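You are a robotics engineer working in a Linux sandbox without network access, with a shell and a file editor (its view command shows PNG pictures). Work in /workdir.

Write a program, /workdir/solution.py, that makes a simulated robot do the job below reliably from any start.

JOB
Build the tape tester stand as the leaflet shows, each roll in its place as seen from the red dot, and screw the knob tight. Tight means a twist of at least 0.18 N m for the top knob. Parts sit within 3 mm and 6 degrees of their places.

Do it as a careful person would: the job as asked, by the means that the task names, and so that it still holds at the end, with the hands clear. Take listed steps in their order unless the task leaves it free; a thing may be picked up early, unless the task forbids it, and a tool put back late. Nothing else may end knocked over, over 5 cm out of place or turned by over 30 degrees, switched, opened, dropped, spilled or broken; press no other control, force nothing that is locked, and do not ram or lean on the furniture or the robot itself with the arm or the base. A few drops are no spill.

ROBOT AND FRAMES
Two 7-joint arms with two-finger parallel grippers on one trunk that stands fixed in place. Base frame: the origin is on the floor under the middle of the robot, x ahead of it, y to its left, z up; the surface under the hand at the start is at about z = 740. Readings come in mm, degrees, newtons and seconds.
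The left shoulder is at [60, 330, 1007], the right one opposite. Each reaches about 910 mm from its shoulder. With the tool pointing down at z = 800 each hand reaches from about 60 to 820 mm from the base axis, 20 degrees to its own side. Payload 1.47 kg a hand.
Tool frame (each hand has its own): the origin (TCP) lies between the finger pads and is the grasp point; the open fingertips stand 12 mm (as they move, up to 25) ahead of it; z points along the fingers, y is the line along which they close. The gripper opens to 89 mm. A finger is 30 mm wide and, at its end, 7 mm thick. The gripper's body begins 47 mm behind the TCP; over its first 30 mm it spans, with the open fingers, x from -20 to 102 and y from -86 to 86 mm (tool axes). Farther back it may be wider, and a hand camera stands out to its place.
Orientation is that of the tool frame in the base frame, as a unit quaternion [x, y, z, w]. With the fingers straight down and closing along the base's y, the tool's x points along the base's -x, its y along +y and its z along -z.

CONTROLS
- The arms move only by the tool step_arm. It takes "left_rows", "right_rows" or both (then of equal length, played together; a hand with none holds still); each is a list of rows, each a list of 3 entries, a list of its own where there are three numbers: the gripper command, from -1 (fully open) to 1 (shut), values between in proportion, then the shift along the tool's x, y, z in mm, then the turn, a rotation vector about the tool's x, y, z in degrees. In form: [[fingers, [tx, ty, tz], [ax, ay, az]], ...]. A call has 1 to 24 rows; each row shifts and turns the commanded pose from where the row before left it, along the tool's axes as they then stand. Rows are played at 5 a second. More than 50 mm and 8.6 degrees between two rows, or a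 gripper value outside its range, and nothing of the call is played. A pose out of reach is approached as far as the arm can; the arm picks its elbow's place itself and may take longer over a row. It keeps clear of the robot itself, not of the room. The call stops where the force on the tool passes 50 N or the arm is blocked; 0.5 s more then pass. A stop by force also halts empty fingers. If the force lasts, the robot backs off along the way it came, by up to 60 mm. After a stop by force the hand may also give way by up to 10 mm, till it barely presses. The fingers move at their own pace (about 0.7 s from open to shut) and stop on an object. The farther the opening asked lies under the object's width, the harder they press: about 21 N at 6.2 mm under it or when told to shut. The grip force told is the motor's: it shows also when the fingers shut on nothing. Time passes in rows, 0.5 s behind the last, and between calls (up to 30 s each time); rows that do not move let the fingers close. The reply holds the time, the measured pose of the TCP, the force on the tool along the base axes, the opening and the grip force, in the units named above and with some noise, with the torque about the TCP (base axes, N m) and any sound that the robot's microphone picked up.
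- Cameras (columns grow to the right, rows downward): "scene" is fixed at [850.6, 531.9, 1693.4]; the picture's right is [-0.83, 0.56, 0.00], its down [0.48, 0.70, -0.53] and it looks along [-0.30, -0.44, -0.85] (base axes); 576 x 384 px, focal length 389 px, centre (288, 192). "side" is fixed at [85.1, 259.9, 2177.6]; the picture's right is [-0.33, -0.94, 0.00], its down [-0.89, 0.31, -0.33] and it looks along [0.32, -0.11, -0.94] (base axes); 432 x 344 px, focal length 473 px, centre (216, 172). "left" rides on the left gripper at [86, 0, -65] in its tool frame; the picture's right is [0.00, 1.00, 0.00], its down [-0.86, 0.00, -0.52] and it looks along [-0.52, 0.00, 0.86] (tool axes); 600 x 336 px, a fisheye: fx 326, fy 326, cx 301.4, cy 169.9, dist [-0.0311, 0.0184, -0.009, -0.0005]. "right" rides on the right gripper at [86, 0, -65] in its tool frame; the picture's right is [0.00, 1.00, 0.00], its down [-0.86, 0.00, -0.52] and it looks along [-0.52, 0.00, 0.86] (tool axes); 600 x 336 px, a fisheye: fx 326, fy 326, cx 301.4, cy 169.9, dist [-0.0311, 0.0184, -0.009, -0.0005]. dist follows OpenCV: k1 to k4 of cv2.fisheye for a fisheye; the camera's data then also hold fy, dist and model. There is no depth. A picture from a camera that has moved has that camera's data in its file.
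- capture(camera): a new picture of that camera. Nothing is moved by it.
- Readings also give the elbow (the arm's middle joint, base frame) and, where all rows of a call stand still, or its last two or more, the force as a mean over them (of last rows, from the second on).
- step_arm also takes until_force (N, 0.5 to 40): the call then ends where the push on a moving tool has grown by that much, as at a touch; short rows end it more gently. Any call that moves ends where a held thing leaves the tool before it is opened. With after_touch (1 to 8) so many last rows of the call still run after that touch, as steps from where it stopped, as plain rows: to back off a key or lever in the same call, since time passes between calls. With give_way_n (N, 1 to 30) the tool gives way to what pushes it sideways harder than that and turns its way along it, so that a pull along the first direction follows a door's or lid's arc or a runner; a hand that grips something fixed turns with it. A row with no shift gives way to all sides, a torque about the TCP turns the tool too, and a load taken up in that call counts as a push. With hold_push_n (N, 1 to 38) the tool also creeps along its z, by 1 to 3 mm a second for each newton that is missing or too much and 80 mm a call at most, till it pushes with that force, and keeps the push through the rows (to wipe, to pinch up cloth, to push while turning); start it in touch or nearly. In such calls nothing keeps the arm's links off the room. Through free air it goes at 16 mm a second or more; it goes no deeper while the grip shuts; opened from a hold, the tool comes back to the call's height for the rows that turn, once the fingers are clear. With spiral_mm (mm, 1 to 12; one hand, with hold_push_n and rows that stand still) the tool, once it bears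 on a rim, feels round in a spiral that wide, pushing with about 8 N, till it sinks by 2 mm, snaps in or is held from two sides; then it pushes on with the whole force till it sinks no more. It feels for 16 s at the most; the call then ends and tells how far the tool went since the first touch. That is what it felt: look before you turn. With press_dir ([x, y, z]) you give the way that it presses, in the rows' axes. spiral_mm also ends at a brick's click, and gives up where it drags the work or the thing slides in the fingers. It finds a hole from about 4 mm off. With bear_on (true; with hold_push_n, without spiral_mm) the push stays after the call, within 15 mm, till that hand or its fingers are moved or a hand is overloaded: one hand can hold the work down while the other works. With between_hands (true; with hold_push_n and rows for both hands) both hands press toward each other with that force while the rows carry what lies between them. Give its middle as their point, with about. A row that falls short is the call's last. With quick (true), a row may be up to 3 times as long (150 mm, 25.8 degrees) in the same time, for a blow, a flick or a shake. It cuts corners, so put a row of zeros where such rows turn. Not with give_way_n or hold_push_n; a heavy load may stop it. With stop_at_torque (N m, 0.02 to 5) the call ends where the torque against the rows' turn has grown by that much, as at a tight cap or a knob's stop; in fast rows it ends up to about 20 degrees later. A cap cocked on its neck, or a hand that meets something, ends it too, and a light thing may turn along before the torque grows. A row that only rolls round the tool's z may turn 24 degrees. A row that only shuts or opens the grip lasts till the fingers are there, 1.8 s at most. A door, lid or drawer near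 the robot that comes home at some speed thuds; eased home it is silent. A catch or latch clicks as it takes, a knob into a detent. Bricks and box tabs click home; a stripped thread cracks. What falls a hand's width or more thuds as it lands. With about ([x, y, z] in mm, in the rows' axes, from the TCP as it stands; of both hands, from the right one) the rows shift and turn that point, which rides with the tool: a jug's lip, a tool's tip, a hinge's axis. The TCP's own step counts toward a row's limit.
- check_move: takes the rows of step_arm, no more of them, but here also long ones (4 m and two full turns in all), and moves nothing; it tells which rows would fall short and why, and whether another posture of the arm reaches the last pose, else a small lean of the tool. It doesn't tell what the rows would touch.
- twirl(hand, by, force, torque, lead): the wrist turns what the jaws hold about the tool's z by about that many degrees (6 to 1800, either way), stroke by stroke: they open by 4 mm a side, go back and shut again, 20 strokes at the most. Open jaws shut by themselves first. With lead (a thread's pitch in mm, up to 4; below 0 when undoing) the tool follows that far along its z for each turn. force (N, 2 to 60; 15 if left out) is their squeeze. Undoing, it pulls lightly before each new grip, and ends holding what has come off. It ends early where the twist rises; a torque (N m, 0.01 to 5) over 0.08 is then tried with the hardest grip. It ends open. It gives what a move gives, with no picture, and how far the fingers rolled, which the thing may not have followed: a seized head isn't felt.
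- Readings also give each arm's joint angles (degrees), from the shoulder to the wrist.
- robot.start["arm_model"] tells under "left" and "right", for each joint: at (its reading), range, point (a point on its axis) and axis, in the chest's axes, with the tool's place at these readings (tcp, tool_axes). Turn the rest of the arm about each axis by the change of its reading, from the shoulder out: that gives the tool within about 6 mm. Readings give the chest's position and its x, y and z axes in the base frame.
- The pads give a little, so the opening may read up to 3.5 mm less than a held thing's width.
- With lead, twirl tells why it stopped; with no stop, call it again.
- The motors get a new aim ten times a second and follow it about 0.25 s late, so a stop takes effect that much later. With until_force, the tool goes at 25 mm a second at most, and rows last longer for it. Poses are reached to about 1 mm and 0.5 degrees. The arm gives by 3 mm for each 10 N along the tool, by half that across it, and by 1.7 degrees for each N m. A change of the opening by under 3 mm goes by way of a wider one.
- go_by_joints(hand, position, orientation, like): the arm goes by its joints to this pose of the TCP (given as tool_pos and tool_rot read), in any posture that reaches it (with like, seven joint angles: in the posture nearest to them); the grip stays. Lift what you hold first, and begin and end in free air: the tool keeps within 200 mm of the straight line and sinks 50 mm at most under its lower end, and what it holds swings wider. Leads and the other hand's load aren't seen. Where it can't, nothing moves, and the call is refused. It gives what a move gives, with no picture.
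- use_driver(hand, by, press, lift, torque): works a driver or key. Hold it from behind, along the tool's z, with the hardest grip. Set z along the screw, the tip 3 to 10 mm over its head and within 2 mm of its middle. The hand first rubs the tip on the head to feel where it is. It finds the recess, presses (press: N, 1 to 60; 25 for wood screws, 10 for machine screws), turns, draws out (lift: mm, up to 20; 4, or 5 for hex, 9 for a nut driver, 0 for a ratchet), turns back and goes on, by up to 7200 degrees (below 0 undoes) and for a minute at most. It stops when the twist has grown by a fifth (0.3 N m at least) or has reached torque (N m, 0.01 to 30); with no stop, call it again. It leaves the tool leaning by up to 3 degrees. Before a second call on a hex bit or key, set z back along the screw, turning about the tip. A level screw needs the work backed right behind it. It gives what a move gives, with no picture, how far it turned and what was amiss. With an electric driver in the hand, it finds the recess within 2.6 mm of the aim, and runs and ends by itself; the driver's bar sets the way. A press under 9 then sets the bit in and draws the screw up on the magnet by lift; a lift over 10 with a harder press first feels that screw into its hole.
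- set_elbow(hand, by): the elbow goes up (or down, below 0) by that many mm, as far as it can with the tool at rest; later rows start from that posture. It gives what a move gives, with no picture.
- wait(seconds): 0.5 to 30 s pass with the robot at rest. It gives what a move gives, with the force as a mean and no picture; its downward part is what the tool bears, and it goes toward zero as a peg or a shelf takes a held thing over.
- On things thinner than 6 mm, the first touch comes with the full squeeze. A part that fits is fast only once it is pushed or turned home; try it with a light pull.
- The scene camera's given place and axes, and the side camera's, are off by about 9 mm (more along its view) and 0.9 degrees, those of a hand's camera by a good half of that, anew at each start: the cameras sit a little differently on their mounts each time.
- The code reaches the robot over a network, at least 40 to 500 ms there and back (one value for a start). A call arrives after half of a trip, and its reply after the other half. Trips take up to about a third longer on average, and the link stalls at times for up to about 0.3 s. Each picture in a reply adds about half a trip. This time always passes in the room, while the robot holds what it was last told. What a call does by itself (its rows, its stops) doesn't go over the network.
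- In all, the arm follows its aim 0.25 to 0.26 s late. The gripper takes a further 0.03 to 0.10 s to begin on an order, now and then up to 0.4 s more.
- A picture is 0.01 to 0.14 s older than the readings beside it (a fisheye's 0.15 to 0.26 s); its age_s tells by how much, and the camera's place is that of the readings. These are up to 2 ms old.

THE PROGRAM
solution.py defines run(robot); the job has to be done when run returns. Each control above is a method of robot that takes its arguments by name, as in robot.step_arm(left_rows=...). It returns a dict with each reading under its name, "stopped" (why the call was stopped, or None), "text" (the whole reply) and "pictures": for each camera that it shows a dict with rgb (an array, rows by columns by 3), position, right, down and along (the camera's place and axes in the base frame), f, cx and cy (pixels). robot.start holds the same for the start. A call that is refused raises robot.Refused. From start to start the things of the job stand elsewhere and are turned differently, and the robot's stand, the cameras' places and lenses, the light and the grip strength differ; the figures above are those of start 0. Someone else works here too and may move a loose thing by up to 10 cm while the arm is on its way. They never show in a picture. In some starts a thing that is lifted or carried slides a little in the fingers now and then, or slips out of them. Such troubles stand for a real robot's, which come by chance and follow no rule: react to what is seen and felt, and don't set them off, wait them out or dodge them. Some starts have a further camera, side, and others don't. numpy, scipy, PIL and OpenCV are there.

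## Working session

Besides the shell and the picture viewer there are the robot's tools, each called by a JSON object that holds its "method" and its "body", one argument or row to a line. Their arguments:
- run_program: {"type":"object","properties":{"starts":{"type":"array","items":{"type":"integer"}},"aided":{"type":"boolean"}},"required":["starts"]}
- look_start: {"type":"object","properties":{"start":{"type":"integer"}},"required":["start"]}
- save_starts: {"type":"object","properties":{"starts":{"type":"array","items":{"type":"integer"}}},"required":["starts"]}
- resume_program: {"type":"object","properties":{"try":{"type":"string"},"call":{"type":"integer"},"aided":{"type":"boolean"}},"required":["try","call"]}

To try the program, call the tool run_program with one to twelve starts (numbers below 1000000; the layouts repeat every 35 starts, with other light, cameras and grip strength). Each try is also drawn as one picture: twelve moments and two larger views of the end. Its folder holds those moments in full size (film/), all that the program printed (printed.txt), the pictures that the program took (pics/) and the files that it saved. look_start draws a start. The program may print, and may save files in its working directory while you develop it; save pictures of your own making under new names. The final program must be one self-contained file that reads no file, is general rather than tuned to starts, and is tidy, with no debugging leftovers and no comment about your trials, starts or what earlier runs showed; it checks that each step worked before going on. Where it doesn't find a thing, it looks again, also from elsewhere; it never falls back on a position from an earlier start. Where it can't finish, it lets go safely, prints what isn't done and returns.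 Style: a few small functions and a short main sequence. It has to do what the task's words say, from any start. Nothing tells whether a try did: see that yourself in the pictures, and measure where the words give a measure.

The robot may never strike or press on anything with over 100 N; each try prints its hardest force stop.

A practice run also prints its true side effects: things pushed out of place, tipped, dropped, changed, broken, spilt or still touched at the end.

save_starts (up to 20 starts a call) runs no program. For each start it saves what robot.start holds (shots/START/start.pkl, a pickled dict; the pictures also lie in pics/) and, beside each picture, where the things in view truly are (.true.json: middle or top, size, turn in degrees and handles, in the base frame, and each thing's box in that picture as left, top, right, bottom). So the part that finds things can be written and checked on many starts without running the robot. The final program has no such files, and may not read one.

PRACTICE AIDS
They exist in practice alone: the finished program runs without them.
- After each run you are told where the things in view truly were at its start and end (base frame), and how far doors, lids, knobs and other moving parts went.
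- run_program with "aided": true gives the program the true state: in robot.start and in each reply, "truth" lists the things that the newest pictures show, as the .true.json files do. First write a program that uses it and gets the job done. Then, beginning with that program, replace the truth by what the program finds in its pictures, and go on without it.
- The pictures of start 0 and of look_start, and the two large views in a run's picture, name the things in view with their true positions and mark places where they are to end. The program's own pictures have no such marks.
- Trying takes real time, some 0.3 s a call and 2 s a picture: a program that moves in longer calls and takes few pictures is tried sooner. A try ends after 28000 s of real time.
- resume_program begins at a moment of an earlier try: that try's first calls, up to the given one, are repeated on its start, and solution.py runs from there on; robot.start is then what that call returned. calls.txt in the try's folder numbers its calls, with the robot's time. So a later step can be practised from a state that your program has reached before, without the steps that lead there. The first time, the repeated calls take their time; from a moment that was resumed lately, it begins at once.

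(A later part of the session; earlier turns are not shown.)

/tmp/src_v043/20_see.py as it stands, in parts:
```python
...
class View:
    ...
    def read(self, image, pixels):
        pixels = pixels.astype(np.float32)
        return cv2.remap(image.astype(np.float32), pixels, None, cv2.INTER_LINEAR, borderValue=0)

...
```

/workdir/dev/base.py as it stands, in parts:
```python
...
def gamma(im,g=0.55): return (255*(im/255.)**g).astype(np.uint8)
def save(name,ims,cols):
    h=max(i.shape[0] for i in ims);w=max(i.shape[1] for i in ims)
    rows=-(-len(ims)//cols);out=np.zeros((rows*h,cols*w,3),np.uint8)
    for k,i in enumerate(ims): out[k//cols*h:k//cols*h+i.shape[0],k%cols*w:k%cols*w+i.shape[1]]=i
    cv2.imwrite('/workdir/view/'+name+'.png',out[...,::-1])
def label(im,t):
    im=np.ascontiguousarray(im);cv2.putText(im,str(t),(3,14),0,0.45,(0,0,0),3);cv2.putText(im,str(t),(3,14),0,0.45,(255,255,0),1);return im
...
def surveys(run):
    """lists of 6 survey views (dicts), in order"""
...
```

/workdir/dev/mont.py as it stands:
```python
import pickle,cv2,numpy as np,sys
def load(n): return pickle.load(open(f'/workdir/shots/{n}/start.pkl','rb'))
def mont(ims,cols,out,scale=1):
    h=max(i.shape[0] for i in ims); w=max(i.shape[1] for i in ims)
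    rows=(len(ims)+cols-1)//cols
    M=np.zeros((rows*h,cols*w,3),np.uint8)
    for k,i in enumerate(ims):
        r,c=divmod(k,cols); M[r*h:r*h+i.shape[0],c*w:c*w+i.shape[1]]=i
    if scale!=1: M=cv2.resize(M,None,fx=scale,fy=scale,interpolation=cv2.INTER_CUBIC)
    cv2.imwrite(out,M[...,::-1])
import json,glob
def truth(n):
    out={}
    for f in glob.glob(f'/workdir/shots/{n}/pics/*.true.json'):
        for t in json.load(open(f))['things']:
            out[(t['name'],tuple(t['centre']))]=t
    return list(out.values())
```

{"method": "run_program", "body": {
  "starts": [24,25,26,27,28,29,30,31,32,33,34,35]
}}

```text
start 24: the program ran to its end; ended at 2017 s after 1277 calls; force stops 0; side effects: none; picture: runs/043_start24/film.png
truly, at the start (base frame, mm): tester stand foot middle [533.0, 109.0, 817.0], turned 174.0 degrees; wooden peg middle [646.0, 392.0, 763.0], turned -167.0 degrees; red tester roll middle [501.0, -36.0, 750.0], turned -7.0 degrees; wooden peg middle [624.0, 242.0, 759.0], turned -3.0 degrees; yellow tester roll middle [428.0, -256.0, 750.0], turned 98.0 degrees; wooden peg middle [567.0, 237.0, 759.0], turned -14.0 degrees; green tester roll middle [589.0, -406.0, 750.0], turned 16.0 degrees; wooden peg middle [593.0, 308.0, 763.0], turned -174.0 degrees; blue tester roll middle [528.0, -280.0, 750.0], turned -24.0 degrees; round shelf middle [757.0, 184.0, 765.0], turned -89.0 degrees; wooden peg middle [860.0, 331.0, 759.0], turned 78.0 degrees; pink tester roll middle [623.0, -209.0, 754.0], turned -24.0 degrees; wooden peg middle [489.0, 368.0, 759.0], turned 9.0 degrees; orange tester roll middle [723.0, -9.0, 750.0], turned 133.0 degrees; wooden peg middle [673.0, 493.0, 759.0], turned 125.0 degrees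; teal tester roll middle [734.0, -170.0, 754.0], turned 114.0 degrees
truly, at the end (base frame, mm): tester stand foot middle [533.0, 109.0, 817.0], turned 173.0 degrees; wooden peg middle [506.0, 144.0, 858.0], turned 54.0 degrees; red tester roll middle [574.0, 142.0, 774.0], turned -107.0 degrees; wooden peg middle [574.0, 141.0, 773.0], turned -103.0 degrees; yellow tester roll middle [504.0, 149.0, 774.0], turned 18.0 degrees; wooden peg middle [565.0, 70.0, 773.0], turned 36.0 degrees; green tester roll middle [495.0, 78.0, 774.0], turned 76.0 degrees; wooden peg middle [499.0, 82.0, 858.0], turned -104.0 degrees; blue tester roll middle [565.0, 70.0, 774.0], turned 6.0 degrees; round shelf middle [533.0, 110.0, 859.0], turned -96.0 degrees; wooden peg middle [502.0, 149.0, 773.0], turned -12.0 degrees; pink tester roll middle [623.0, -209.0, 754.0], turned -24.0 degrees; wooden peg middle [494.0, 77.0, 773.0], turned -32.0 degrees; orange tester roll middle [723.0, -9.0, 750.0], turned 133.0 degrees; wooden peg middle [-109.0, 178.0, 59.0], turned 93.0 degrees; teal tester roll middle [734.0, -170.0, 754.0], turned 114.0 degrees
Setback: the peg has left the fingers.
Setback: the peg has left the fingers.
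Setback: the peg has left the fingers.
Setback: the peg has left the fingers.
Setback: no peg is in sight.
Setback: no peg is in sight.
Setback: no peg is in sight.
Setback: no peg is in sight.
Setback: no peg is in sight.
Setback: no peg is in sight.
Setback: no peg is in sight.
Setback: no peg is in sight.
Setback: no peg is in sight.
Setback: no peg is in sight.
Not done: peg, orange, teal, purple, pink, knob

start 25: the program ran to its end; ended at 1827 s after 1125 calls; force stops 0; side effects: stand peg on the floor; picture: runs/043_start25/film.png
truly, at the start (base frame, mm): tester stand foot middle [548.0, 106.0, 817.0], turned -89.0 degrees; wooden peg middle [816.0, 503.0, 759.0], turned 112.0 degrees; red tester roll middle [492.0, -202.0, 750.0], turned 63.0 degrees; wooden peg middle [480.0, 280.0, 759.0], turned 165.0 degrees; yellow tester roll middle [721.0, -90.0, 754.0], turned 94.0 degrees; wooden peg middle [703.0, 428.0, 763.0], turned 163.0 degrees; green tester roll middle [822.0, -192.0, 750.0], turned -33.0 degrees; wooden peg middle [856.0, 412.0, 759.0], turned -47.0 degrees; blue tester roll middle [394.0, -245.0, 750.0], turned -66.0 degrees; round shelf middle [699.0, 225.0, 765.0], turned -90.0 degrees; wooden peg middle [440.0, 488.0, 759.0], turned -170.0 degrees; pink tester roll middle [411.0, 5.0, 750.0], turned -132.0 degrees; wooden peg middle [535.0, 287.0, 759.0], turned 148.0 degrees; orange tester roll middle [681.0, 107.0, 750.0], turned -132.0 degrees; wooden peg middle [447.0, 379.0, 759.0], turned 57.0 degrees; teal tester roll middle [560.0, -61.0, 754.0], turned -90.0 degrees
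truly, at the end (base frame, mm): tester stand foot middle [549.0, 108.0, 817.0], turned -90.0 degrees; wooden peg middle [585.0, 71.0, 773.0], turned -168.0 degrees; red tester roll middle [514.0, 144.0, 774.0], turned -116.0 degrees; wooden peg middle [518.0, 76.0, 858.0], turned -166.0 degrees; yellow tester roll middle [515.0, 72.0, 774.0], turned 116.0 degrees; wooden peg middle [180.0, 290.0, 13.0], turned 139.0 degrees; green tester roll middle [586.0, 71.0, 774.0], turned 58.0 degrees; wooden peg middle [514.0, 72.0, 773.0], turned -13.0 degrees; blue tester roll middle [585.0, 144.0, 774.0], turned -25.0 degrees; round shelf middle [549.0, 108.0, 859.0], turned -89.0 degrees; wooden peg middle [579.0, 140.0, 858.0], turned 44.0 degrees; pink tester roll middle [411.0, 5.0, 750.0], turned -132.0 degrees; wooden peg middle [581.0, 78.0, 858.0], turned 57.0 degrees; orange tester roll middle [681.0, 107.0, 750.0], turned -132.0 degrees; wooden peg middle [585.0, 144.0, 773.0], turned -102.0 degrees; teal tester roll middle [560.0, -61.0, 754.0], turned -90.0 degrees
Setback: the peg has left the fingers.
Setback: the peg has left the fingers.
Setback: no peg is in sight.
Setback: no peg is in sight.
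Setback: no peg is in sight.
Setback: no peg is in sight.
Setback: no peg is in sight.
Setback: no peg is in sight.
Setback: no peg is in sight.
Setback: no peg is in sight.
Setback: no peg is in sight.
Setback: no peg is in sight.
Not done: peg, orange, teal, purple, pink, knob

start 26: the program ran to its end; ended at 2038 s after 1168 calls; force stops 0; side effects: none; picture: runs/043_start26/film.png
truly, at the start (base frame, mm): tester stand foot middle [421.0, -23.0, 817.0], turned -45.0 degrees; wooden peg middle [391.0, 125.0, 759.0], turned 62.0 degrees; red tester roll middle [519.0, -462.0, 750.0], turned 50.0 degrees; wooden peg middle [581.0, -125.0, 759.0], turned -169.0 degrees; yellow tester roll middle [391.0, -340.0, 750.0], turned -90.0 degrees; wooden peg middle [458.0, 166.0, 759.0], turned 33.0 degrees; green tester roll middle [367.0, -248.0, 750.0], turned 157.0 degrees; wooden peg middle [590.0, 382.0, 759.0], turned -174.0 degrees; blue tester roll middle [708.0, -285.0, 754.0], turned -100.0 degrees; round shelf middle [696.0, 82.0, 765.0], turned -89.0 degrees; wooden peg middle [796.0, 259.0, 759.0], turned 27.0 degrees; pink tester roll middle [564.0, -286.0, 754.0], turned 141.0 degrees; wooden peg middle [566.0, 90.0, 759.0], turned 46.0 degrees; orange tester roll middle [694.0, -470.0, 750.0], turned -65.0 degrees; wooden peg middle [578.0, 279.0, 763.0], turned -163.0 degrees; teal tester roll middle [698.0, -86.0, 750.0], turned 161.0 degrees
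truly, at the end (base frame, mm): tester stand foot middle [423.0, -23.0, 817.0], turned -45.0 degrees; wooden peg middle [422.0, 28.0, 773.0], turned -52.0 degrees; red tester roll middle [372.0, -22.0, 774.0], turned 109.0 degrees; wooden peg middle [466.0, -22.0, 858.0], turned -46.0 degrees; yellow tester roll middle [423.0, -72.0, 774.0], turned 60.0 degrees; wooden peg middle [372.0, -23.0, 773.0], turned 3.0 degrees; green tester roll middle [473.0, -21.0, 774.0], turned -134.0 degrees; wooden peg middle [423.0, 22.0, 858.0], turned 65.0 degrees; blue tester roll middle [423.0, 27.0, 774.0], turned -120.0 degrees; round shelf middle [423.0, -22.0, 859.0], turned -46.0 degrees; wooden peg middle [422.0, -73.0, 773.0], turned 76.0 degrees; pink tester roll middle [380.0, -21.0, 859.0], turned -173.0 degrees; wooden peg middle [474.0, -22.0, 773.0], turned -24.0 degrees; orange tester roll middle [422.0, -65.0, 859.0], turned -5.0 degrees; wooden peg middle [379.0, -22.0, 858.0], turned 131.0 degrees; teal tester roll middle [467.0, -23.0, 859.0], turned 107.0 degrees
Setback: the peg has left the fingers.
Setback: the peg has left the fingers.
Setback: the peg has left the fingers.
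Setback: the peg has left the fingers.
Setback: the peg has left the fingers.
Setback: the peg has left the fingers.
Setback: the peg has left the fingers.
Setback: the peg has left the fingers.
Setback: the knob has left the fingers.
The stand is built and the knob is tight.

start 27: the program ran to its end; ended at 2190 s after 1282 calls; force stops 0; side effects: none; picture: runs/043_start27/film.png
truly, at the start (base frame, mm): tester stand foot middle [594.0, -104.0, 817.0], turned -95.0 degrees; wooden peg middle [718.0, 324.0, 759.0], turned -34.0 degrees; red tester roll middle [566.0, -497.0, 750.0], turned -43.0 degrees; wooden peg middle [686.0, 233.0, 763.0], turned 31.0 degrees; yellow tester roll middle [684.0, -335.0, 754.0], turned 110.0 degrees; wooden peg middle [865.0, 198.0, 759.0], turned 25.0 degrees; green tester roll middle [773.0, -424.0, 754.0], turned 40.0 degrees; wooden peg middle [442.0, 10.0, 759.0], turned -119.0 degrees; blue tester roll middle [685.0, -249.0, 754.0], turned 50.0 degrees; round shelf middle [749.0, 25.0, 765.0], turned -90.0 degrees; wooden peg middle [475.0, 330.0, 759.0], turned -80.0 degrees; pink tester roll middle [517.0, -244.0, 750.0], turned -31.0 degrees; wooden peg middle [524.0, 32.0, 759.0], turned -58.0 degrees; orange tester roll middle [641.0, -537.0, 750.0], turned -14.0 degrees; wooden peg middle [596.0, 52.0, 759.0], turned 55.0 degrees; teal tester roll middle [526.0, -358.0, 750.0], turned -143.0 degrees
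truly, at the end (base frame, mm): tester stand foot middle [594.0, -104.0, 817.0], turned -95.0 degrees; wooden peg middle [561.0, -132.0, 858.0], turned -132.0 degrees; red tester roll middle [562.0, -65.0, 774.0], turned -84.0 degrees; wooden peg middle [628.0, -76.0, 858.0], turned -167.0 degrees; yellow tester roll middle [556.0, -136.0, 774.0], turned -130.0 degrees; wooden peg middle [555.0, -137.0, 773.0], turned 35.0 degrees; green tester roll middle [627.0, -142.0, 774.0], turned -180.0 degrees; wooden peg middle [623.0, -137.0, 858.0], turned -25.0 degrees; blue tester roll middle [632.0, -72.0, 774.0], turned 39.0 degrees; round shelf middle [594.0, -104.0, 859.0], turned -94.0 degrees; wooden peg middle [627.0, -143.0, 773.0], turned -61.0 degrees; pink tester roll middle [567.0, -71.0, 859.0], turned -41.0 degrees; wooden peg middle [561.0, -65.0, 773.0], turned -98.0 degrees; orange tester roll middle [561.0, -132.0, 859.0], turned 17.0 degrees; wooden peg middle [632.0, -71.0, 773.0], turned -105.0 degrees; teal tester roll middle [623.0, -138.0, 859.0], turned 127.0 degrees
Setback: the peg has left the fingers.
Setback: the peg has left the fingers.
Setback: the peg is not where it was.
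Setback: the knob has left the fingers.
Setback: no knob is in sight.
Setback: no knob is in sight.
Setback: no knob is in sight.
Setback: no knob is in sight.
Setback: no knob is in sight.
Setback: no knob is in sight.
Setback: no knob is in sight.
Setback: no knob is in sight.
Setback: no knob is in sight.
Not done: knob

start 28: the program ran to its end; ended at 2711 s after 1468 calls; force stops 0; side effects: none; picture: runs/043_start28/film.png
truly, at the start (base frame, mm): tester stand foot middle [502.0, -19.0, 817.0], turned -6.0 degrees; wooden peg middle [546.0, 140.0, 759.0], turned 56.0 degrees; red tester roll middle [602.0, -456.0, 750.0], turned -144.0 degrees; wooden peg middle [426.0, 291.0, 759.0], turned 38.0 degrees; yellow tester roll middle [718.0, -27.0, 750.0], turned 102.0 degrees; wooden peg middle [595.0, 108.0, 759.0], turned -82.0 degrees; green tester roll middle [631.0, -193.0, 754.0], turned -140.0 degrees; wooden peg middle [409.0, 184.0, 759.0], turned 172.0 degrees; blue tester roll middle [716.0, -345.0, 754.0], turned 150.0 degrees; round shelf middle [699.0, 85.0, 765.0], turned -92.0 degrees; wooden peg middle [725.0, 344.0, 759.0], turned 165.0 degrees; pink tester roll middle [597.0, -316.0, 754.0], turned -167.0 degrees; wooden peg middle [722.0, 285.0, 763.0], turned -57.0 degrees; orange tester roll middle [851.0, -300.0, 750.0], turned -144.0 degrees; wooden peg middle [466.0, 164.0, 759.0], turned 104.0 degrees; teal tester roll middle [343.0, -99.0, 750.0], turned 64.0 degrees
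truly, at the end (base frame, mm): tester stand foot middle [502.0, -19.0, 817.0], turned -6.0 degrees; wooden peg middle [469.0, -48.0, 858.0], turned 62.0 degrees; red tester roll middle [464.0, -51.0, 774.0], turned -94.0 degrees; wooden peg middle [542.0, 12.0, 773.0], turned 9.0 degrees; yellow tester roll middle [535.0, -57.0, 774.0], turned 142.0 degrees; wooden peg middle [471.0, 20.0, 773.0], turned -71.0 degrees; green tester roll middle [541.0, 11.0, 774.0], turned -159.0 degrees; wooden peg middle [537.0, 9.0, 858.0], turned 6.0 degrees; blue tester roll middle [471.0, 20.0, 774.0], turned 85.0 degrees; round shelf middle [502.0, -19.0, 859.0], turned -95.0 degrees; wooden peg middle [475.0, 15.0, 858.0], turned 165.0 degrees; pink tester roll middle [470.0, -47.0, 859.0], turned -157.0 degrees; wooden peg middle [463.0, -51.0, 773.0], turned -117.0 degrees; orange tester roll middle [532.0, -53.0, 859.0], turned 165.0 degrees; wooden peg middle [531.0, -53.0, 858.0], turned -44.0 degrees; teal tester roll middle [537.0, 10.0, 859.0], turned 143.0 degrees
Setback: the peg has left the fingers.
Setback: the peg has left the fingers.
Setback: the blue is not where it was.
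Setback: the peg has left the fingers.
Setback: the peg has left the fingers.
Setback: the peg has left the fingers.
Setback: the knob has left the fingers.
Setback: no knob is in sight.
Setback: no knob is in sight.
Setback: no knob is in sight.
Setback: no knob is in sight.
Setback: no knob is in sight.
Setback: no knob is in sight.
Setback: no knob is in sight.
Setback: no knob is in sight.
Setback: no knob is in sight.
Not done: knob

start 29: the program ran to its end; ended at 1671 s after 941 calls; force stops 0; side effects: none; picture: runs/043_start29/film.png
truly, at the start (base frame, mm): tester stand foot middle [422.0, 19.0, 817.0], turned 120.0 degrees; wooden peg middle [510.0, 399.0, 759.0], turned 9.0 degrees; red tester roll middle [446.0, -219.0, 750.0], turned 158.0 degrees; wooden peg middle [704.0, 421.0, 759.0], turned -101.0 degrees; yellow tester roll middle [444.0, -146.0, 750.0], turned 172.0 degrees; wooden peg middle [336.0, 281.0, 759.0], turned 27.0 degrees; green tester roll middle [738.0, 9.0, 750.0], turned 6.0 degrees; wooden peg middle [544.0, 201.0, 759.0], turned 15.0 degrees; blue tester roll middle [566.0, -398.0, 750.0], turned 54.0 degrees; round shelf middle [614.0, 96.0, 765.0], turned -92.0 degrees; wooden peg middle [851.0, 300.0, 759.0], turned -135.0 degrees; pink tester roll middle [554.0, -179.0, 754.0], turned 20.0 degrees; wooden peg middle [490.0, 171.0, 759.0], turned 143.0 degrees; orange tester roll middle [708.0, -161.0, 754.0], turned -150.0 degrees; wooden peg middle [608.0, 432.0, 759.0], turned -136.0 degrees; teal tester roll middle [610.0, -48.0, 750.0], turned -109.0 degrees
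truly, at the end (base frame, mm): tester stand foot middle [424.0, 20.0, 817.0], turned 118.0 degrees; wooden peg middle [411.0, -21.0, 858.0], turned 93.0 degrees; red tester roll middle [473.0, 6.0, 774.0], turned -144.0 degrees; wooden peg middle [466.0, 7.0, 858.0], turned 151.0 degrees; yellow tester roll middle [438.0, 68.0, 774.0], turned 179.0 degrees; wooden peg middle [375.0, 34.0, 773.0], turned -15.0 degrees; green tester roll middle [376.0, 35.0, 774.0], turned 55.0 degrees; wooden peg middle [409.0, -29.0, 773.0], turned 123.0 degrees; blue tester roll middle [408.0, -28.0, 774.0], turned -157.0 degrees; round shelf middle [424.0, 20.0, 859.0], turned -63.0 degrees; wooden peg middle [472.0, 5.0, 773.0], turned 125.0 degrees; pink tester roll middle [467.0, 6.0, 859.0], turned 32.0 degrees; wooden peg middle [438.0, 62.0, 858.0], turned -159.0 degrees; orange tester roll middle [438.0, 63.0, 859.0], turned -125.0 degrees; wooden peg middle [438.0, 68.0, 773.0], turned 88.0 degrees; teal tester roll middle [384.0, 34.0, 859.0], turned -94.0 degrees
Setback: the peg has left the fingers.
Setback: the peg has left the fingers.
Setback: the peg is not where it was.
Setback: the knob has left the fingers.
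Setback: the knob has left the fingers.
The stand is built and the knob is tight.

start 30: the program ran to its end; ended at 2555 s after 1468 calls; force stops 0; side effects: stand knob on the floor; picture: runs/043_start30/film.png
truly, at the start (base frame, mm): tester stand foot middle [530.0, -4.0, 817.0], turned -95.0 degrees; wooden peg middle [874.0, 324.0, 759.0], turned -132.0 degrees; red tester roll middle [705.0, -263.0, 754.0], turned 76.0 degrees; wooden peg middle [578.0, 174.0, 759.0], turned -80.0 degrees; yellow tester roll middle [745.0, -65.0, 750.0], turned 114.0 degrees; wooden peg middle [790.0, 383.0, 759.0], turned 90.0 degrees; green tester roll middle [452.0, -185.0, 750.0], turned -180.0 degrees; wooden peg middle [527.0, 120.0, 759.0], turned 13.0 degrees; blue tester roll middle [739.0, -418.0, 750.0], turned 11.0 degrees; round shelf middle [699.0, 125.0, 765.0], turned -90.0 degrees; wooden peg middle [608.0, 270.0, 763.0], turned 43.0 degrees; pink tester roll middle [601.0, -320.0, 754.0], turned 85.0 degrees; wooden peg middle [577.0, 448.0, 759.0], turned -39.0 degrees; orange tester roll middle [808.0, -290.0, 750.0], turned 161.0 degrees; wooden peg middle [415.0, 339.0, 759.0], turned 164.0 degrees; teal tester roll middle [380.0, -257.0, 750.0], turned 178.0 degrees
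truly, at the end (base frame, mm): tester stand foot middle [535.0, 3.0, 817.0], turned -102.0 degrees; wooden peg middle [514.0, 41.0, 858.0], turned 120.0 degrees; red tester roll middle [506.0, 46.0, 774.0], turned 20.0 degrees; wooden peg middle [577.0, 31.0, 773.0], turned -114.0 degrees; yellow tester roll middle [493.0, -26.0, 774.0], turned 138.0 degrees; wooden peg middle [563.0, -39.0, 773.0], turned 136.0 degrees; green tester roll middle [564.0, -38.0, 774.0], turned -176.0 degrees; wooden peg middle [507.0, 46.0, 773.0], turned -12.0 degrees; blue tester roll middle [577.0, 31.0, 774.0], turned -95.0 degrees; round shelf middle [536.0, 3.0, 859.0], turned -104.0 degrees; wooden peg middle [492.0, -25.0, 773.0], turned 87.0 degrees; pink tester roll middle [515.0, 41.0, 859.0], turned -86.0 degrees; wooden peg middle [558.0, -35.0, 858.0], turned -165.0 degrees; orange tester roll middle [498.0, -18.0, 859.0], turned -159.0 degrees; wooden peg middle [574.0, 26.0, 858.0], turned -63.0 degrees; teal tester roll middle [559.0, -36.0, 859.0], turned 168.0 degrees
Setback: the peg has left the fingers.
Setback: the peg has left the fingers.
Setback: the peg has left the fingers.
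Setback: the peg has left the fingers.
Setback: the fingers did not get the peg.
Setback: the peg is not where it was.
Setback: the knob has left the fingers.
Setback: no knob is in sight.
Setback: no knob is in sight.
Setback: no knob is in sight.
Setback: no knob is in sight.
Setback: no knob is in sight.
Setback: no knob is in sight.
Setback: no knob is in sight.
Setback: no knob is in sight.
Setback: no knob is in sight.
Not done: knob

start 31: the program ran to its end; ended at 1508 s after 763 calls; force stops 0; side effects: none; picture: runs/043_start31/film.png
truly, at the start (base frame, mm): tester stand foot middle [477.0, -26.0, 817.0], turned -29.0 degrees; wooden peg middle [883.0, 186.0, 759.0], turned 46.0 degrees; red tester roll middle [564.0, -171.0, 750.0], turned -3.0 degrees; wooden peg middle [609.0, 207.0, 763.0], turned -86.0 degrees; yellow tester roll middle [444.0, -297.0, 750.0], turned -50.0 degrees; wooden peg middle [614.0, 137.0, 763.0], turned 106.0 degrees; green tester roll middle [613.0, -296.0, 754.0], turned -169.0 degrees; wooden peg middle [628.0, 333.0, 759.0], turned 129.0 degrees; blue tester roll middle [661.0, -402.0, 754.0], turned 6.0 degrees; round shelf middle [699.0, 25.0, 765.0], turned -90.0 degrees; wooden peg middle [403.0, 227.0, 759.0], turned -134.0 degrees; pink tester roll middle [637.0, -558.0, 750.0], turned -63.0 degrees; wooden peg middle [801.0, 142.0, 763.0], turned -69.0 degrees; orange tester roll middle [663.0, -86.0, 750.0], turned 103.0 degrees; wooden peg middle [368.0, 170.0, 759.0], turned 177.0 degrees; teal tester roll middle [548.0, -329.0, 754.0], turned -5.0 degrees
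truly, at the end (base frame, mm): tester stand foot middle [486.0, -23.0, 817.0], turned -41.0 degrees; wooden peg middle [483.0, 27.0, 773.0], turned -34.0 degrees; red tester roll middle [436.0, -28.0, 774.0], turned -5.0 degrees; wooden peg middle [529.0, -20.0, 858.0], turned -121.0 degrees; yellow tester roll middle [491.0, -73.0, 774.0], turned 68.0 degrees; wooden peg middle [482.0, 21.0, 858.0], turned 126.0 degrees; green tester roll middle [537.0, -18.0, 774.0], turned -71.0 degrees; wooden peg middle [490.0, -74.0, 773.0], turned -142.0 degrees; blue tester roll middle [484.0, 28.0, 774.0], turned 4.0 degrees; round shelf middle [485.0, -23.0, 859.0], turned -131.0 degrees; wooden peg middle [489.0, -66.0, 858.0], turned -147.0 degrees; pink tester roll middle [442.0, -25.0, 859.0], turned -35.0 degrees; wooden peg middle [442.0, -26.0, 858.0], turned -32.0 degrees; orange tester roll middle [489.0, -66.0, 859.0], turned 42.0 degrees; wooden peg middle [537.0, -19.0, 773.0], turned 126.0 degrees; teal tester roll middle [529.0, -21.0, 859.0], turned 13.0 degrees
Setback: the knob has left the fingers.
Setback: the knob has left the fingers.
Setback: the knob has left the fingers.
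The stand is built and the knob is tight.

start 32: the program ran to its end; ended at 1614 s after 794 calls; force stops 0; side effects: none; picture: runs/043_start32/film.png
truly, at the start (base frame, mm): tester stand foot middle [609.0, 5.0, 817.0], turned -90.0 degrees; wooden peg middle [623.0, 119.0, 759.0], turned 45.0 degrees; red tester roll middle [460.0, -125.0, 750.0], turned -35.0 degrees; wooden peg middle [707.0, 319.0, 763.0], turned -115.0 degrees; yellow tester roll middle [634.0, -203.0, 754.0], turned -15.0 degrees; wooden peg middle [604.0, 191.0, 759.0], turned 76.0 degrees; green tester roll middle [536.0, 137.0, 750.0], turned -179.0 degrees; wooden peg middle [480.0, 300.0, 759.0], turned -120.0 degrees; blue tester roll middle [732.0, -22.0, 750.0], turned 94.0 degrees; round shelf middle [749.0, 125.0, 765.0], turned -90.0 degrees; wooden peg middle [731.0, 399.0, 759.0], turned -69.0 degrees; pink tester roll middle [755.0, -239.0, 754.0], turned 61.0 degrees; wooden peg middle [628.0, 461.0, 759.0], turned -113.0 degrees; orange tester roll middle [486.0, -48.0, 750.0], turned -8.0 degrees; wooden peg middle [752.0, 265.0, 763.0], turned 4.0 degrees; teal tester roll middle [682.0, -438.0, 750.0], turned -125.0 degrees
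truly, at the end (base frame, mm): tester stand foot middle [609.0, 5.0, 817.0], turned -91.0 degrees; wooden peg middle [641.0, -26.0, 858.0], turned 94.0 degrees; red tester roll middle [574.0, 42.0, 774.0], turned -106.0 degrees; wooden peg middle [573.0, -30.0, 773.0], turned -156.0 degrees; yellow tester roll middle [573.0, -30.0, 774.0], turned 35.0 degrees; wooden peg middle [645.0, -31.0, 773.0], turned 87.0 degrees; green tester roll middle [645.0, -30.0, 774.0], turned -89.0 degrees; wooden peg middle [574.0, 42.0, 773.0], turned -180.0 degrees; blue tester roll middle [645.0, 41.0, 774.0], turned 24.0 degrees; round shelf middle [610.0, 5.0, 859.0], turned -91.0 degrees; wooden peg middle [641.0, 36.0, 858.0], turned 30.0 degrees; pink tester roll middle [579.0, 38.0, 859.0], turned 160.0 degrees; wooden peg middle [579.0, 37.0, 858.0], turned 99.0 degrees; orange tester roll middle [579.0, -25.0, 859.0], turned -38.0 degrees; wooden peg middle [645.0, 41.0, 773.0], turned -27.0 degrees; teal tester roll middle [642.0, -26.0, 859.0], turned 175.0 degrees
Setback: the peg has left the fingers.
Setback: the peg has left the fingers.
The stand is built and the knob is tight.

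start 33: the program ran to its end; ended at 1434 s after 715 calls; force stops 0; side effects: none; picture: runs/043_start33/film.png
truly, at the start (base frame, mm): tester stand foot middle [453.0, -45.0, 817.0], turned -105.0 degrees; wooden peg middle [536.0, 295.0, 763.0], turned 46.0 degrees; red tester roll middle [461.0, -335.0, 750.0], turned -97.0 degrees; wooden peg middle [648.0, 404.0, 759.0], turned -88.0 degrees; yellow tester roll middle [567.0, -237.0, 754.0], turned -88.0 degrees; wooden peg middle [819.0, 239.0, 759.0], turned 72.0 degrees; green tester roll middle [682.0, -201.0, 754.0], turned 120.0 degrees; wooden peg middle [799.0, 299.0, 759.0], turned -158.0 degrees; blue tester roll middle [711.0, -339.0, 754.0], turned 163.0 degrees; round shelf middle [703.0, 78.0, 765.0], turned -92.0 degrees; wooden peg middle [442.0, 178.0, 759.0], turned 1.0 degrees; pink tester roll middle [815.0, -300.0, 750.0], turned 50.0 degrees; wooden peg middle [745.0, -105.0, 759.0], turned 144.0 degrees; orange tester roll middle [592.0, -334.0, 754.0], turned -23.0 degrees; wooden peg middle [617.0, 228.0, 763.0], turned 113.0 degrees; teal tester roll middle [594.0, -485.0, 750.0], turned -13.0 degrees
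truly, at the end (base frame, mm): tester stand foot middle [454.0, -44.0, 817.0], turned -104.0 degrees; wooden peg middle [431.0, -6.0, 858.0], turned -75.0 degrees; red tester roll middle [429.0, -1.0, 774.0], turned -57.0 degrees; wooden peg middle [491.0, -22.0, 858.0], turned -119.0 degrees; yellow tester roll middle [411.0, -71.0, 774.0], turned -148.0 degrees; wooden peg middle [476.0, -82.0, 858.0], turned 10.0 degrees; green tester roll middle [481.0, -88.0, 774.0], turned 140.0 degrees; wooden peg middle [416.0, -66.0, 858.0], turned -119.0 degrees; blue tester roll middle [496.0, -18.0, 774.0], turned 13.0 degrees; round shelf middle [454.0, -44.0, 859.0], turned -105.0 degrees; wooden peg middle [497.0, -18.0, 773.0], turned 82.0 degrees; pink tester roll middle [431.0, -5.0, 859.0], turned 146.0 degrees; wooden peg middle [410.0, -70.0, 773.0], turned 134.0 degrees; orange tester roll middle [417.0, -66.0, 859.0], turned 47.0 degrees; wooden peg middle [428.0, -1.0, 773.0], turned 41.0 degrees; teal tester roll middle [476.0, -82.0, 859.0], turned 6.0 degrees
Setback: the peg has left the fingers.
Setback: the knob has left the fingers.
The stand is built and the knob is tight.

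start 34: the program ran to its end; ended at 1325 s after 770 calls; force stops 0; side effects: none; picture: runs/043_start34/film.png
truly, at the start (base frame, mm): tester stand foot middle [485.0, 200.0, 817.0], turned -85.0 degrees; wooden peg middle [480.0, 507.0, 759.0], turned -35.0 degrees; red tester roll middle [385.0, -80.0, 750.0], turned 13.0 degrees; wooden peg middle [808.0, 314.0, 759.0], turned -81.0 degrees; yellow tester roll middle [718.0, -309.0, 750.0], turned -88.0 degrees; wooden peg middle [599.0, 381.0, 763.0], turned 25.0 degrees; green tester roll middle [553.0, -133.0, 754.0], turned -118.0 degrees; wooden peg middle [822.0, 376.0, 759.0], turned 7.0 degrees; blue tester roll middle [625.0, -83.0, 754.0], turned -81.0 degrees; round shelf middle [686.0, 175.0, 765.0], turned -89.0 degrees; wooden peg middle [714.0, 513.0, 759.0], turned -142.0 degrees; pink tester roll middle [462.0, 45.0, 750.0], turned -56.0 degrees; wooden peg middle [871.0, 307.0, 759.0], turned -46.0 degrees; orange tester roll middle [618.0, 56.0, 750.0], turned -6.0 degrees; wooden peg middle [451.0, 349.0, 759.0], turned 160.0 degrees; teal tester roll middle [536.0, 62.0, 750.0], turned -166.0 degrees
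truly, at the end (base frame, mm): tester stand foot middle [486.0, 201.0, 817.0], turned -86.0 degrees; wooden peg middle [520.0, 173.0, 858.0], turned -55.0 degrees; red tester roll middle [449.0, 233.0, 774.0], turned 33.0 degrees; wooden peg middle [515.0, 235.0, 858.0], turned 17.0 degrees; yellow tester roll middle [454.0, 164.0, 774.0], turned 31.0 degrees; wooden peg middle [525.0, 168.0, 773.0], turned 64.0 degrees; green tester roll middle [526.0, 169.0, 774.0], turned -9.0 degrees; wooden peg middle [448.0, 234.0, 773.0], turned -115.0 degrees; blue tester roll middle [520.0, 240.0, 774.0], turned -156.0 degrees; round shelf middle [487.0, 202.0, 859.0], turned -86.0 degrees; wooden peg middle [520.0, 240.0, 773.0], turned 87.0 degrees; pink tester roll middle [454.0, 231.0, 859.0], turned -17.0 degrees; wooden peg middle [454.0, 230.0, 858.0], turned -67.0 degrees; orange tester roll middle [459.0, 170.0, 859.0], turned 14.0 degrees; wooden peg middle [458.0, 169.0, 858.0], turned -110.0 degrees; teal tester roll middle [521.0, 175.0, 859.0], turned 133.0 degrees
Setback: the blue is not where it was.
Setback: the knob has left the fingers.
The stand is built and the knob is tight.

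start 35: the program ran to its end; ended at 1744 s after 894 calls; force stops 0; side effects: none; picture: runs/043_start35/film.png
truly, at the start (base frame, mm): tester stand foot middle [523.0, 44.0, 817.0], turned -88.0 degrees; wooden peg middle [527.0, 314.0, 763.0], turned -164.0 degrees; red tester roll middle [756.0, -23.0, 750.0], turned 89.0 degrees; wooden peg middle [644.0, 390.0, 763.0], turned -135.0 degrees; yellow tester roll middle [704.0, -351.0, 750.0], turned 175.0 degrees; wooden peg middle [406.0, 326.0, 759.0], turned 48.0 degrees; green tester roll middle [471.0, -166.0, 750.0], turned -62.0 degrees; wooden peg middle [585.0, 199.0, 759.0], turned -97.0 degrees; blue tester roll middle [696.0, -124.0, 754.0], turned 29.0 degrees; round shelf middle [699.0, 175.0, 765.0], turned -90.0 degrees; wooden peg middle [390.0, 82.0, 759.0], turned 165.0 degrees; pink tester roll middle [380.0, -57.0, 750.0], turned -41.0 degrees; wooden peg middle [403.0, 185.0, 759.0], turned -131.0 degrees; orange tester roll middle [721.0, -262.0, 754.0], turned -111.0 degrees; wooden peg middle [676.0, -20.0, 759.0], turned 32.0 degrees; teal tester roll middle [389.0, -228.0, 750.0], turned 129.0 degrees
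truly, at the end (base frame, mm): tester stand foot middle [524.0, 43.0, 817.0], turned -89.0 degrees; wooden peg middle [494.0, 74.0, 858.0], turned 4.0 degrees; red tester roll middle [489.0, 78.0, 774.0], turned -12.0 degrees; wooden peg middle [555.0, 75.0, 858.0], turned -118.0 degrees; yellow tester roll middle [490.0, 8.0, 774.0], turned -70.0 degrees; wooden peg middle [556.0, 13.0, 858.0], turned 47.0 degrees; green tester roll middle [561.0, 9.0, 774.0], turned 68.0 degrees; wooden peg middle [560.0, 80.0, 773.0], turned 143.0 degrees; blue tester roll middle [560.0, 80.0, 774.0], turned -32.0 degrees; round shelf middle [525.0, 44.0, 859.0], turned -89.0 degrees; wooden peg middle [494.0, 13.0, 858.0], turned -76.0 degrees; pink tester roll middle [493.0, 74.0, 859.0], turned 99.0 degrees; wooden peg middle [488.0, 79.0, 773.0], turned 118.0 degrees; orange tester roll middle [495.0, 13.0, 859.0], turned -39.0 degrees; wooden peg middle [489.0, 7.0, 773.0], turned 92.0 degrees; teal tester roll middle [555.0, 14.0, 859.0], turned 30.0 degrees
Setback: the peg has left the fingers.
Setback: the peg has left the fingers.
Setback: the knob has left the fingers.
Setback: the knob has left the fingers.
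The stand is built and the knob is tight.
```

```bash
cd /workdir; cp dev/final_v040.txt solution.py; for s in 27 28 30 31; do echo "=== $s"; sed -n '/STEP knob 0 round 0/,$p' runs/043_start$s/log.txt | grep -nE 'LETGO|^VIA|TROUBLE|TIPPED|^STEP|MOVED' | cut -c1-130 | head -22; done
python - <<'E'
from PIL import Image
import glob
ims=[Image.open(sorted(glob.glob(f'/workdir/runs/043_start{s}/film/*.png'))[-1]) for s in (27,28)]
w,h=ims[0].size; o=Image.new('RGB',(2*w,h))
for k,i in enumerate(ims): o.paste(i,(k*w,0))
o.save('/workdir/view/a.png')
E
```

```text
=== 27
1:STEP knob 0 round 0 call 700
2:VIA right [ 755. -170.  776.   40.   25.] tip_by 0 knob [ 757. -168.  740.] 0
45:VIA LETGO knob [ 593. -103.  985.  173.   -0.] call 736
48:TROUBLE the knob has left the fingers
50:STEP knob 0 round 1 call 739
72:TIPPED knob [910. 511. 740.] 61 88 0.39 0.08 1
90:TIPPED knob [954. 507. 740.] 90 105 0.14 0.05 1
97:TIPPED knob [939. 508. 740.] 124 271 0.29 0.05 1
116:TROUBLE no knob is in sight
117:STEP knob 0 round 2 call 798
140:TIPPED knob [947. 507. 740.] 124 270 0.3 0.06 1
158:TIPPED knob [951. 514. 737.] 76 87 0.38 0.05 1
162:TIPPED knob [909. 580. 740.] 91 187 0.23 0.06 1
180:TIPPED knob [909. 513. 740.] 90 11 0.38 0.09 1
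182:TROUBLE no knob is in sight
183:STEP knob 0 round 3 call 858
206:TIPPED knob [970. 514. 738.] 76 86 0.4 0.06 1
210:TIPPED knob [909. 569. 740.] 90 10 0.2 0.07 1
228:TIPPED knob [909. 514. 740.] 91 183 0.38 0.08 1
246:TIPPED knob [909. 508. 740.] 123 271 0.45 0.08 1
248:TROUBLE no knob is in sight
249:STEP knob 0 round 4 call 918
=== 28
1:STEP knob 0 round 0 call 906
21:VIA LETGO knob [ 500.  -20.  986. -175.   -0.] call 922
24:TROUBLE the knob has left the fingers
26:STEP knob 0 round 1 call 925
48:TIPPED knob [950. 560. 740.] 122 271 0.32 0.05 1
66:TIPPED knob [958. 558. 740.] 124 268 0.29 0.05 1
84:TIPPED knob [933. 558. 740.] 90 265 0.16 0.05 1
86:TROUBLE no knob is in sight
87:STEP knob 0 round 2 call 984
110:TIPPED knob [949. 558. 740.] 124 268 0.3 0.05 1
128:TIPPED knob [938. 562. 741.] 110 271 0.39 0.06 1
146:TIPPED knob [948. 560. 740.] 122 272 0.32 0.05 1
148:TROUBLE no knob is in sight
149:STEP knob 0 round 3 call 1044
172:TIPPED knob [936. 562. 741.] 110 271 0.39 0.05 1
190:TIPPED knob [939. 560. 740.] 122 270 0.32 0.05 1
208:TIPPED knob [917. 559. 740.] 126 269 0.32 0.04 1
212:TIPPED knob [965. 558. 740.] 126 269 0.32 0.04 1
214:TROUBLE no knob is in sight
215:STEP knob 0 round 4 call 1104
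238:TIPPED knob [941. 560. 740.] 123 272 0.3 0.05 1
256:TIPPED knob [928. 558. 740.] 124 272 0.29 0.05 1
=== 30
1:STEP knob 0 round 0 call 905
22:VIA LETGO knob [ 534.    2.  985. -175.   -0.] call 922
25:TROUBLE the knob has left the fingers
27:STEP knob 0 round 1 call 925
49:TIPPED knob [889. 615. 736.] 78 4 0.49 0.07 1
67:TIPPED knob [892. 609. 740.] 125 271 0.41 0.07 1
85:TIPPED knob [890. 614. 740.] 91 184 0.39 0.08 1
87:TROUBLE no knob is in sight
88:STEP knob 0 round 2 call 984
111:TIPPED knob [891. 611. 740.] 90 10 0.39 0.1 1
129:TIPPED knob [890. 617. 736.] 79 5 0.5 0.08 1
147:TIPPED knob [890. 616. 736.] 79 4 0.49 0.08 1
149:TROUBLE no knob is in sight
150:STEP knob 0 round 3 call 1044
173:TIPPED knob [890. 617. 736.] 77 5 0.48 0.07 1
191:TIPPED knob [892. 610. 740.] 122 266 0.45 0.08 1
209:TIPPED knob [891. 612. 740.] 92 186 0.43 0.09 1
211:TROUBLE no knob is in sight
212:STEP knob 0 round 4 call 1104
235:TIPPED knob [891. 613. 740.] 91 184 0.41 0.08 1
253:TIPPED knob [890. 615. 736.] 78 5 0.52 0.08 1
257:TIPPED knob [941. 605. 740.] 89 109 0.1 0.04 1
=== 31
1:STEP knob 0 round 0 call 520
27:VIA LETGO knob [ 482.  -22.  975. -174.    0.] call 540
30:TROUBLE the knob has left the fingers
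32:STEP knob 0 round 1 call 543
64:TIPPED knob [369. 241. 740.] 91 27 0.75 0.12 1
65:VIA left [381. 247. 775. 207.  53.] tip_by -72 knob [369. 241. 740.] 91
76:TIPPED knob [370. 241. 740.] 90 26 0.86 0.17 1
89:TROUBLE the knob has left the fingers
91:STEP knob 0 round 2 call 595
114:TIPPED knob [ 499. -136.  739.] 179 161 0.75 0.21 2
118:TIPPED knob [891. 515. 736.] 79 4 0.49 0.08 1
120:VIA right [ 513. -141.  773.  161.   57.] tip_by 0 knob [ 499. -136.  739.] 179
132:TIPPED knob [ 499. -136.  740.] 179 124 0.86 0.21 3
144:TROUBLE the knob has left the fingers
146:STEP knob 0 round 3 call 639
```

View /workdir/view/a.png

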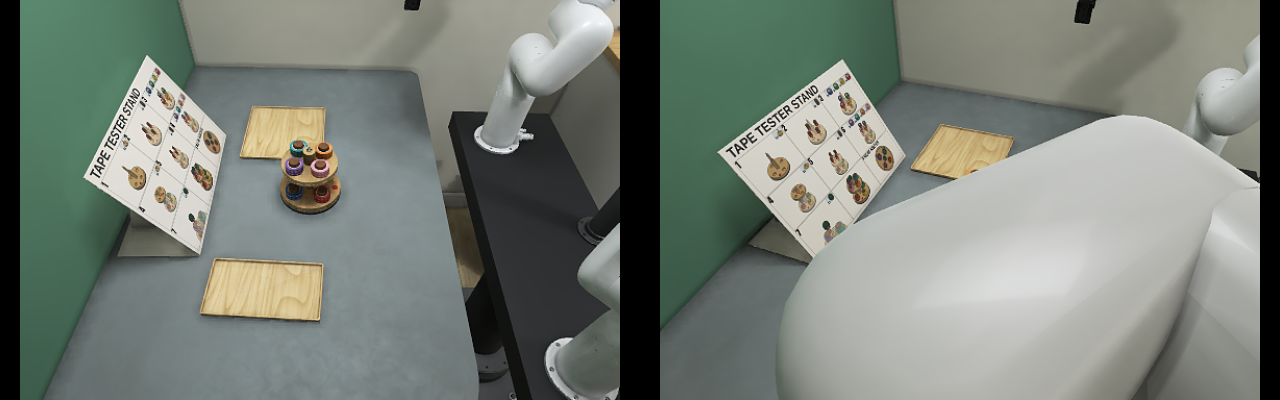

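```bash
cd /workdir && cat > /tmp/v1.py <<'E'
exec(open('/workdir/dev/base.py').read())
ims=[]
for run in ('043_start27','043_start28'):
    S=surveys('/workdir/runs/'+run)[-2]
    for d in S: ims.append(label(gamma(d['pic']['rgb'],0.8),f"{run[4:]} v{d['i']}"))
save('a',ims,3)
E
python /tmp/v1.py; for s in 30 31; do echo == $s; grep -E '^STEP|find_stand' runs/043_start$s/log.txt | awk '/^STEP/{s=$2 $3 "r" $5; next} {gsub(/[\[\]]/," "); printf "%s:%s,%s,%s ", s,$4,$5,$9}' | cut -c1-1200; echo; done
```

```text
== 30
peg0r0:529.8,-4.2,174.5 peg1r1:530.3,-4.1,174.5 peg1r1:529.6,-4.2,174.6 peg2r0:530.,-4.2,174.7 peg3r0:530.,-4.2,174.8 yellow0r0:529.8,-3.8,174.7 green1r0:529.5,-4.4,174.7 blue2r0:530.3,-4.3,174.6 red3r0:529.8,-3.8,174.7 shelf0r0:530.2,-4.2,174.6 peg0r0:529.6,-4.8,174.7 peg0r1:530.2,-4.1,174.6 peg0r1:529.3,-4.6,175. peg1r0:529.8,-3.9,173.4 peg1r1:530.5,-3.9,173.4 peg1r1:529.8,-3.7,173.7 peg2r0:529.3,-4.2,173.3 peg3r1:530.1,-3.8,174. peg3r2:534.4,3.1,165.7 peg3r3:535.1,3.5,165.6 peg3r3:535.2,2.5,165.3 orange0r0:534.7,2.8,164.7 teal1r0:535.2,3.7,164.7 purple2r0:534.7,2.8,165.3 pink3r0:535.5,2.6,165.3 knob0r1:535.8,3.1,165.1 knob0r1:534.9,3.1,165.2 knob0r1:535.6,3.3,165.2 knob0r2:534.9,3.1,165.2 knob0r2:535.7,3.,165.2 knob0r2:535.8,3.2,165.1 knob0r3:535.5,2.9,165.4 knob0r3:535.9,3.3,165.2 knob0r3:535.1,3.,165.2 knob0r4:535.8,3.1,165.1 knob0r4:534.8,3.,165.2 knob0r4:535.6,3.,165.2 knob0r5:534.9,3.1,165.2 knob0r5:535.6,3.1,165.2 knob0r5:535.6,3.2,165.1 knob0r6:535.3,3.6,165.3 knob0r6:536.,3.4,165.1 knob0r6:535.,3.1,165.2 knob0r7:535.8,3.3,165.1 knob0r7:534.8,3.,165.2 knob0r7:535.6,3.3,165.3 knob0r8:535.,3.1,165.3 knob0r8:535.6,3.3,165.3 knob0r8:535.8,3.4,165. knob0r9:535.7,3.3,165.3 knob

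== 31
peg0r0:477.5,-26.7,240.9 peg1r0:476.9,-26.,241. peg2r0:476.8,-26.3,241. peg3r0:477.1,-26.8,240.8 yellow0r0:477.2,-26.6,240.4 green1r0:477.4,-26.6,240.5 blue2r0:477.1,-25.6,240.8 red3r0:477.2,-26.1,240.9 shelf0r0:477.9,-26.6,240.8 peg0r0:477.2,-25.5,239.3 peg1r0:476.4,-25.2,241.6 peg2r0:477.2,-25.6,241.3 peg3r0:476.5,-25.7,239.9 orange0r0:477.,-25.,240.9 teal1r0:476.6,-25.9,240.4 purple2r0:477.4,-26.2,240.4 pink3r0:476.6,-25.6,240.2 knob0r0:478.1,-25.3,239.6 knob0r1:477.2,-25.1,239.8 knob0r2:478.3,-26.4,240.3 knob0r3:477.4,-25.2,239.8 knob0r3:478.2,-25.3,239.7 
```

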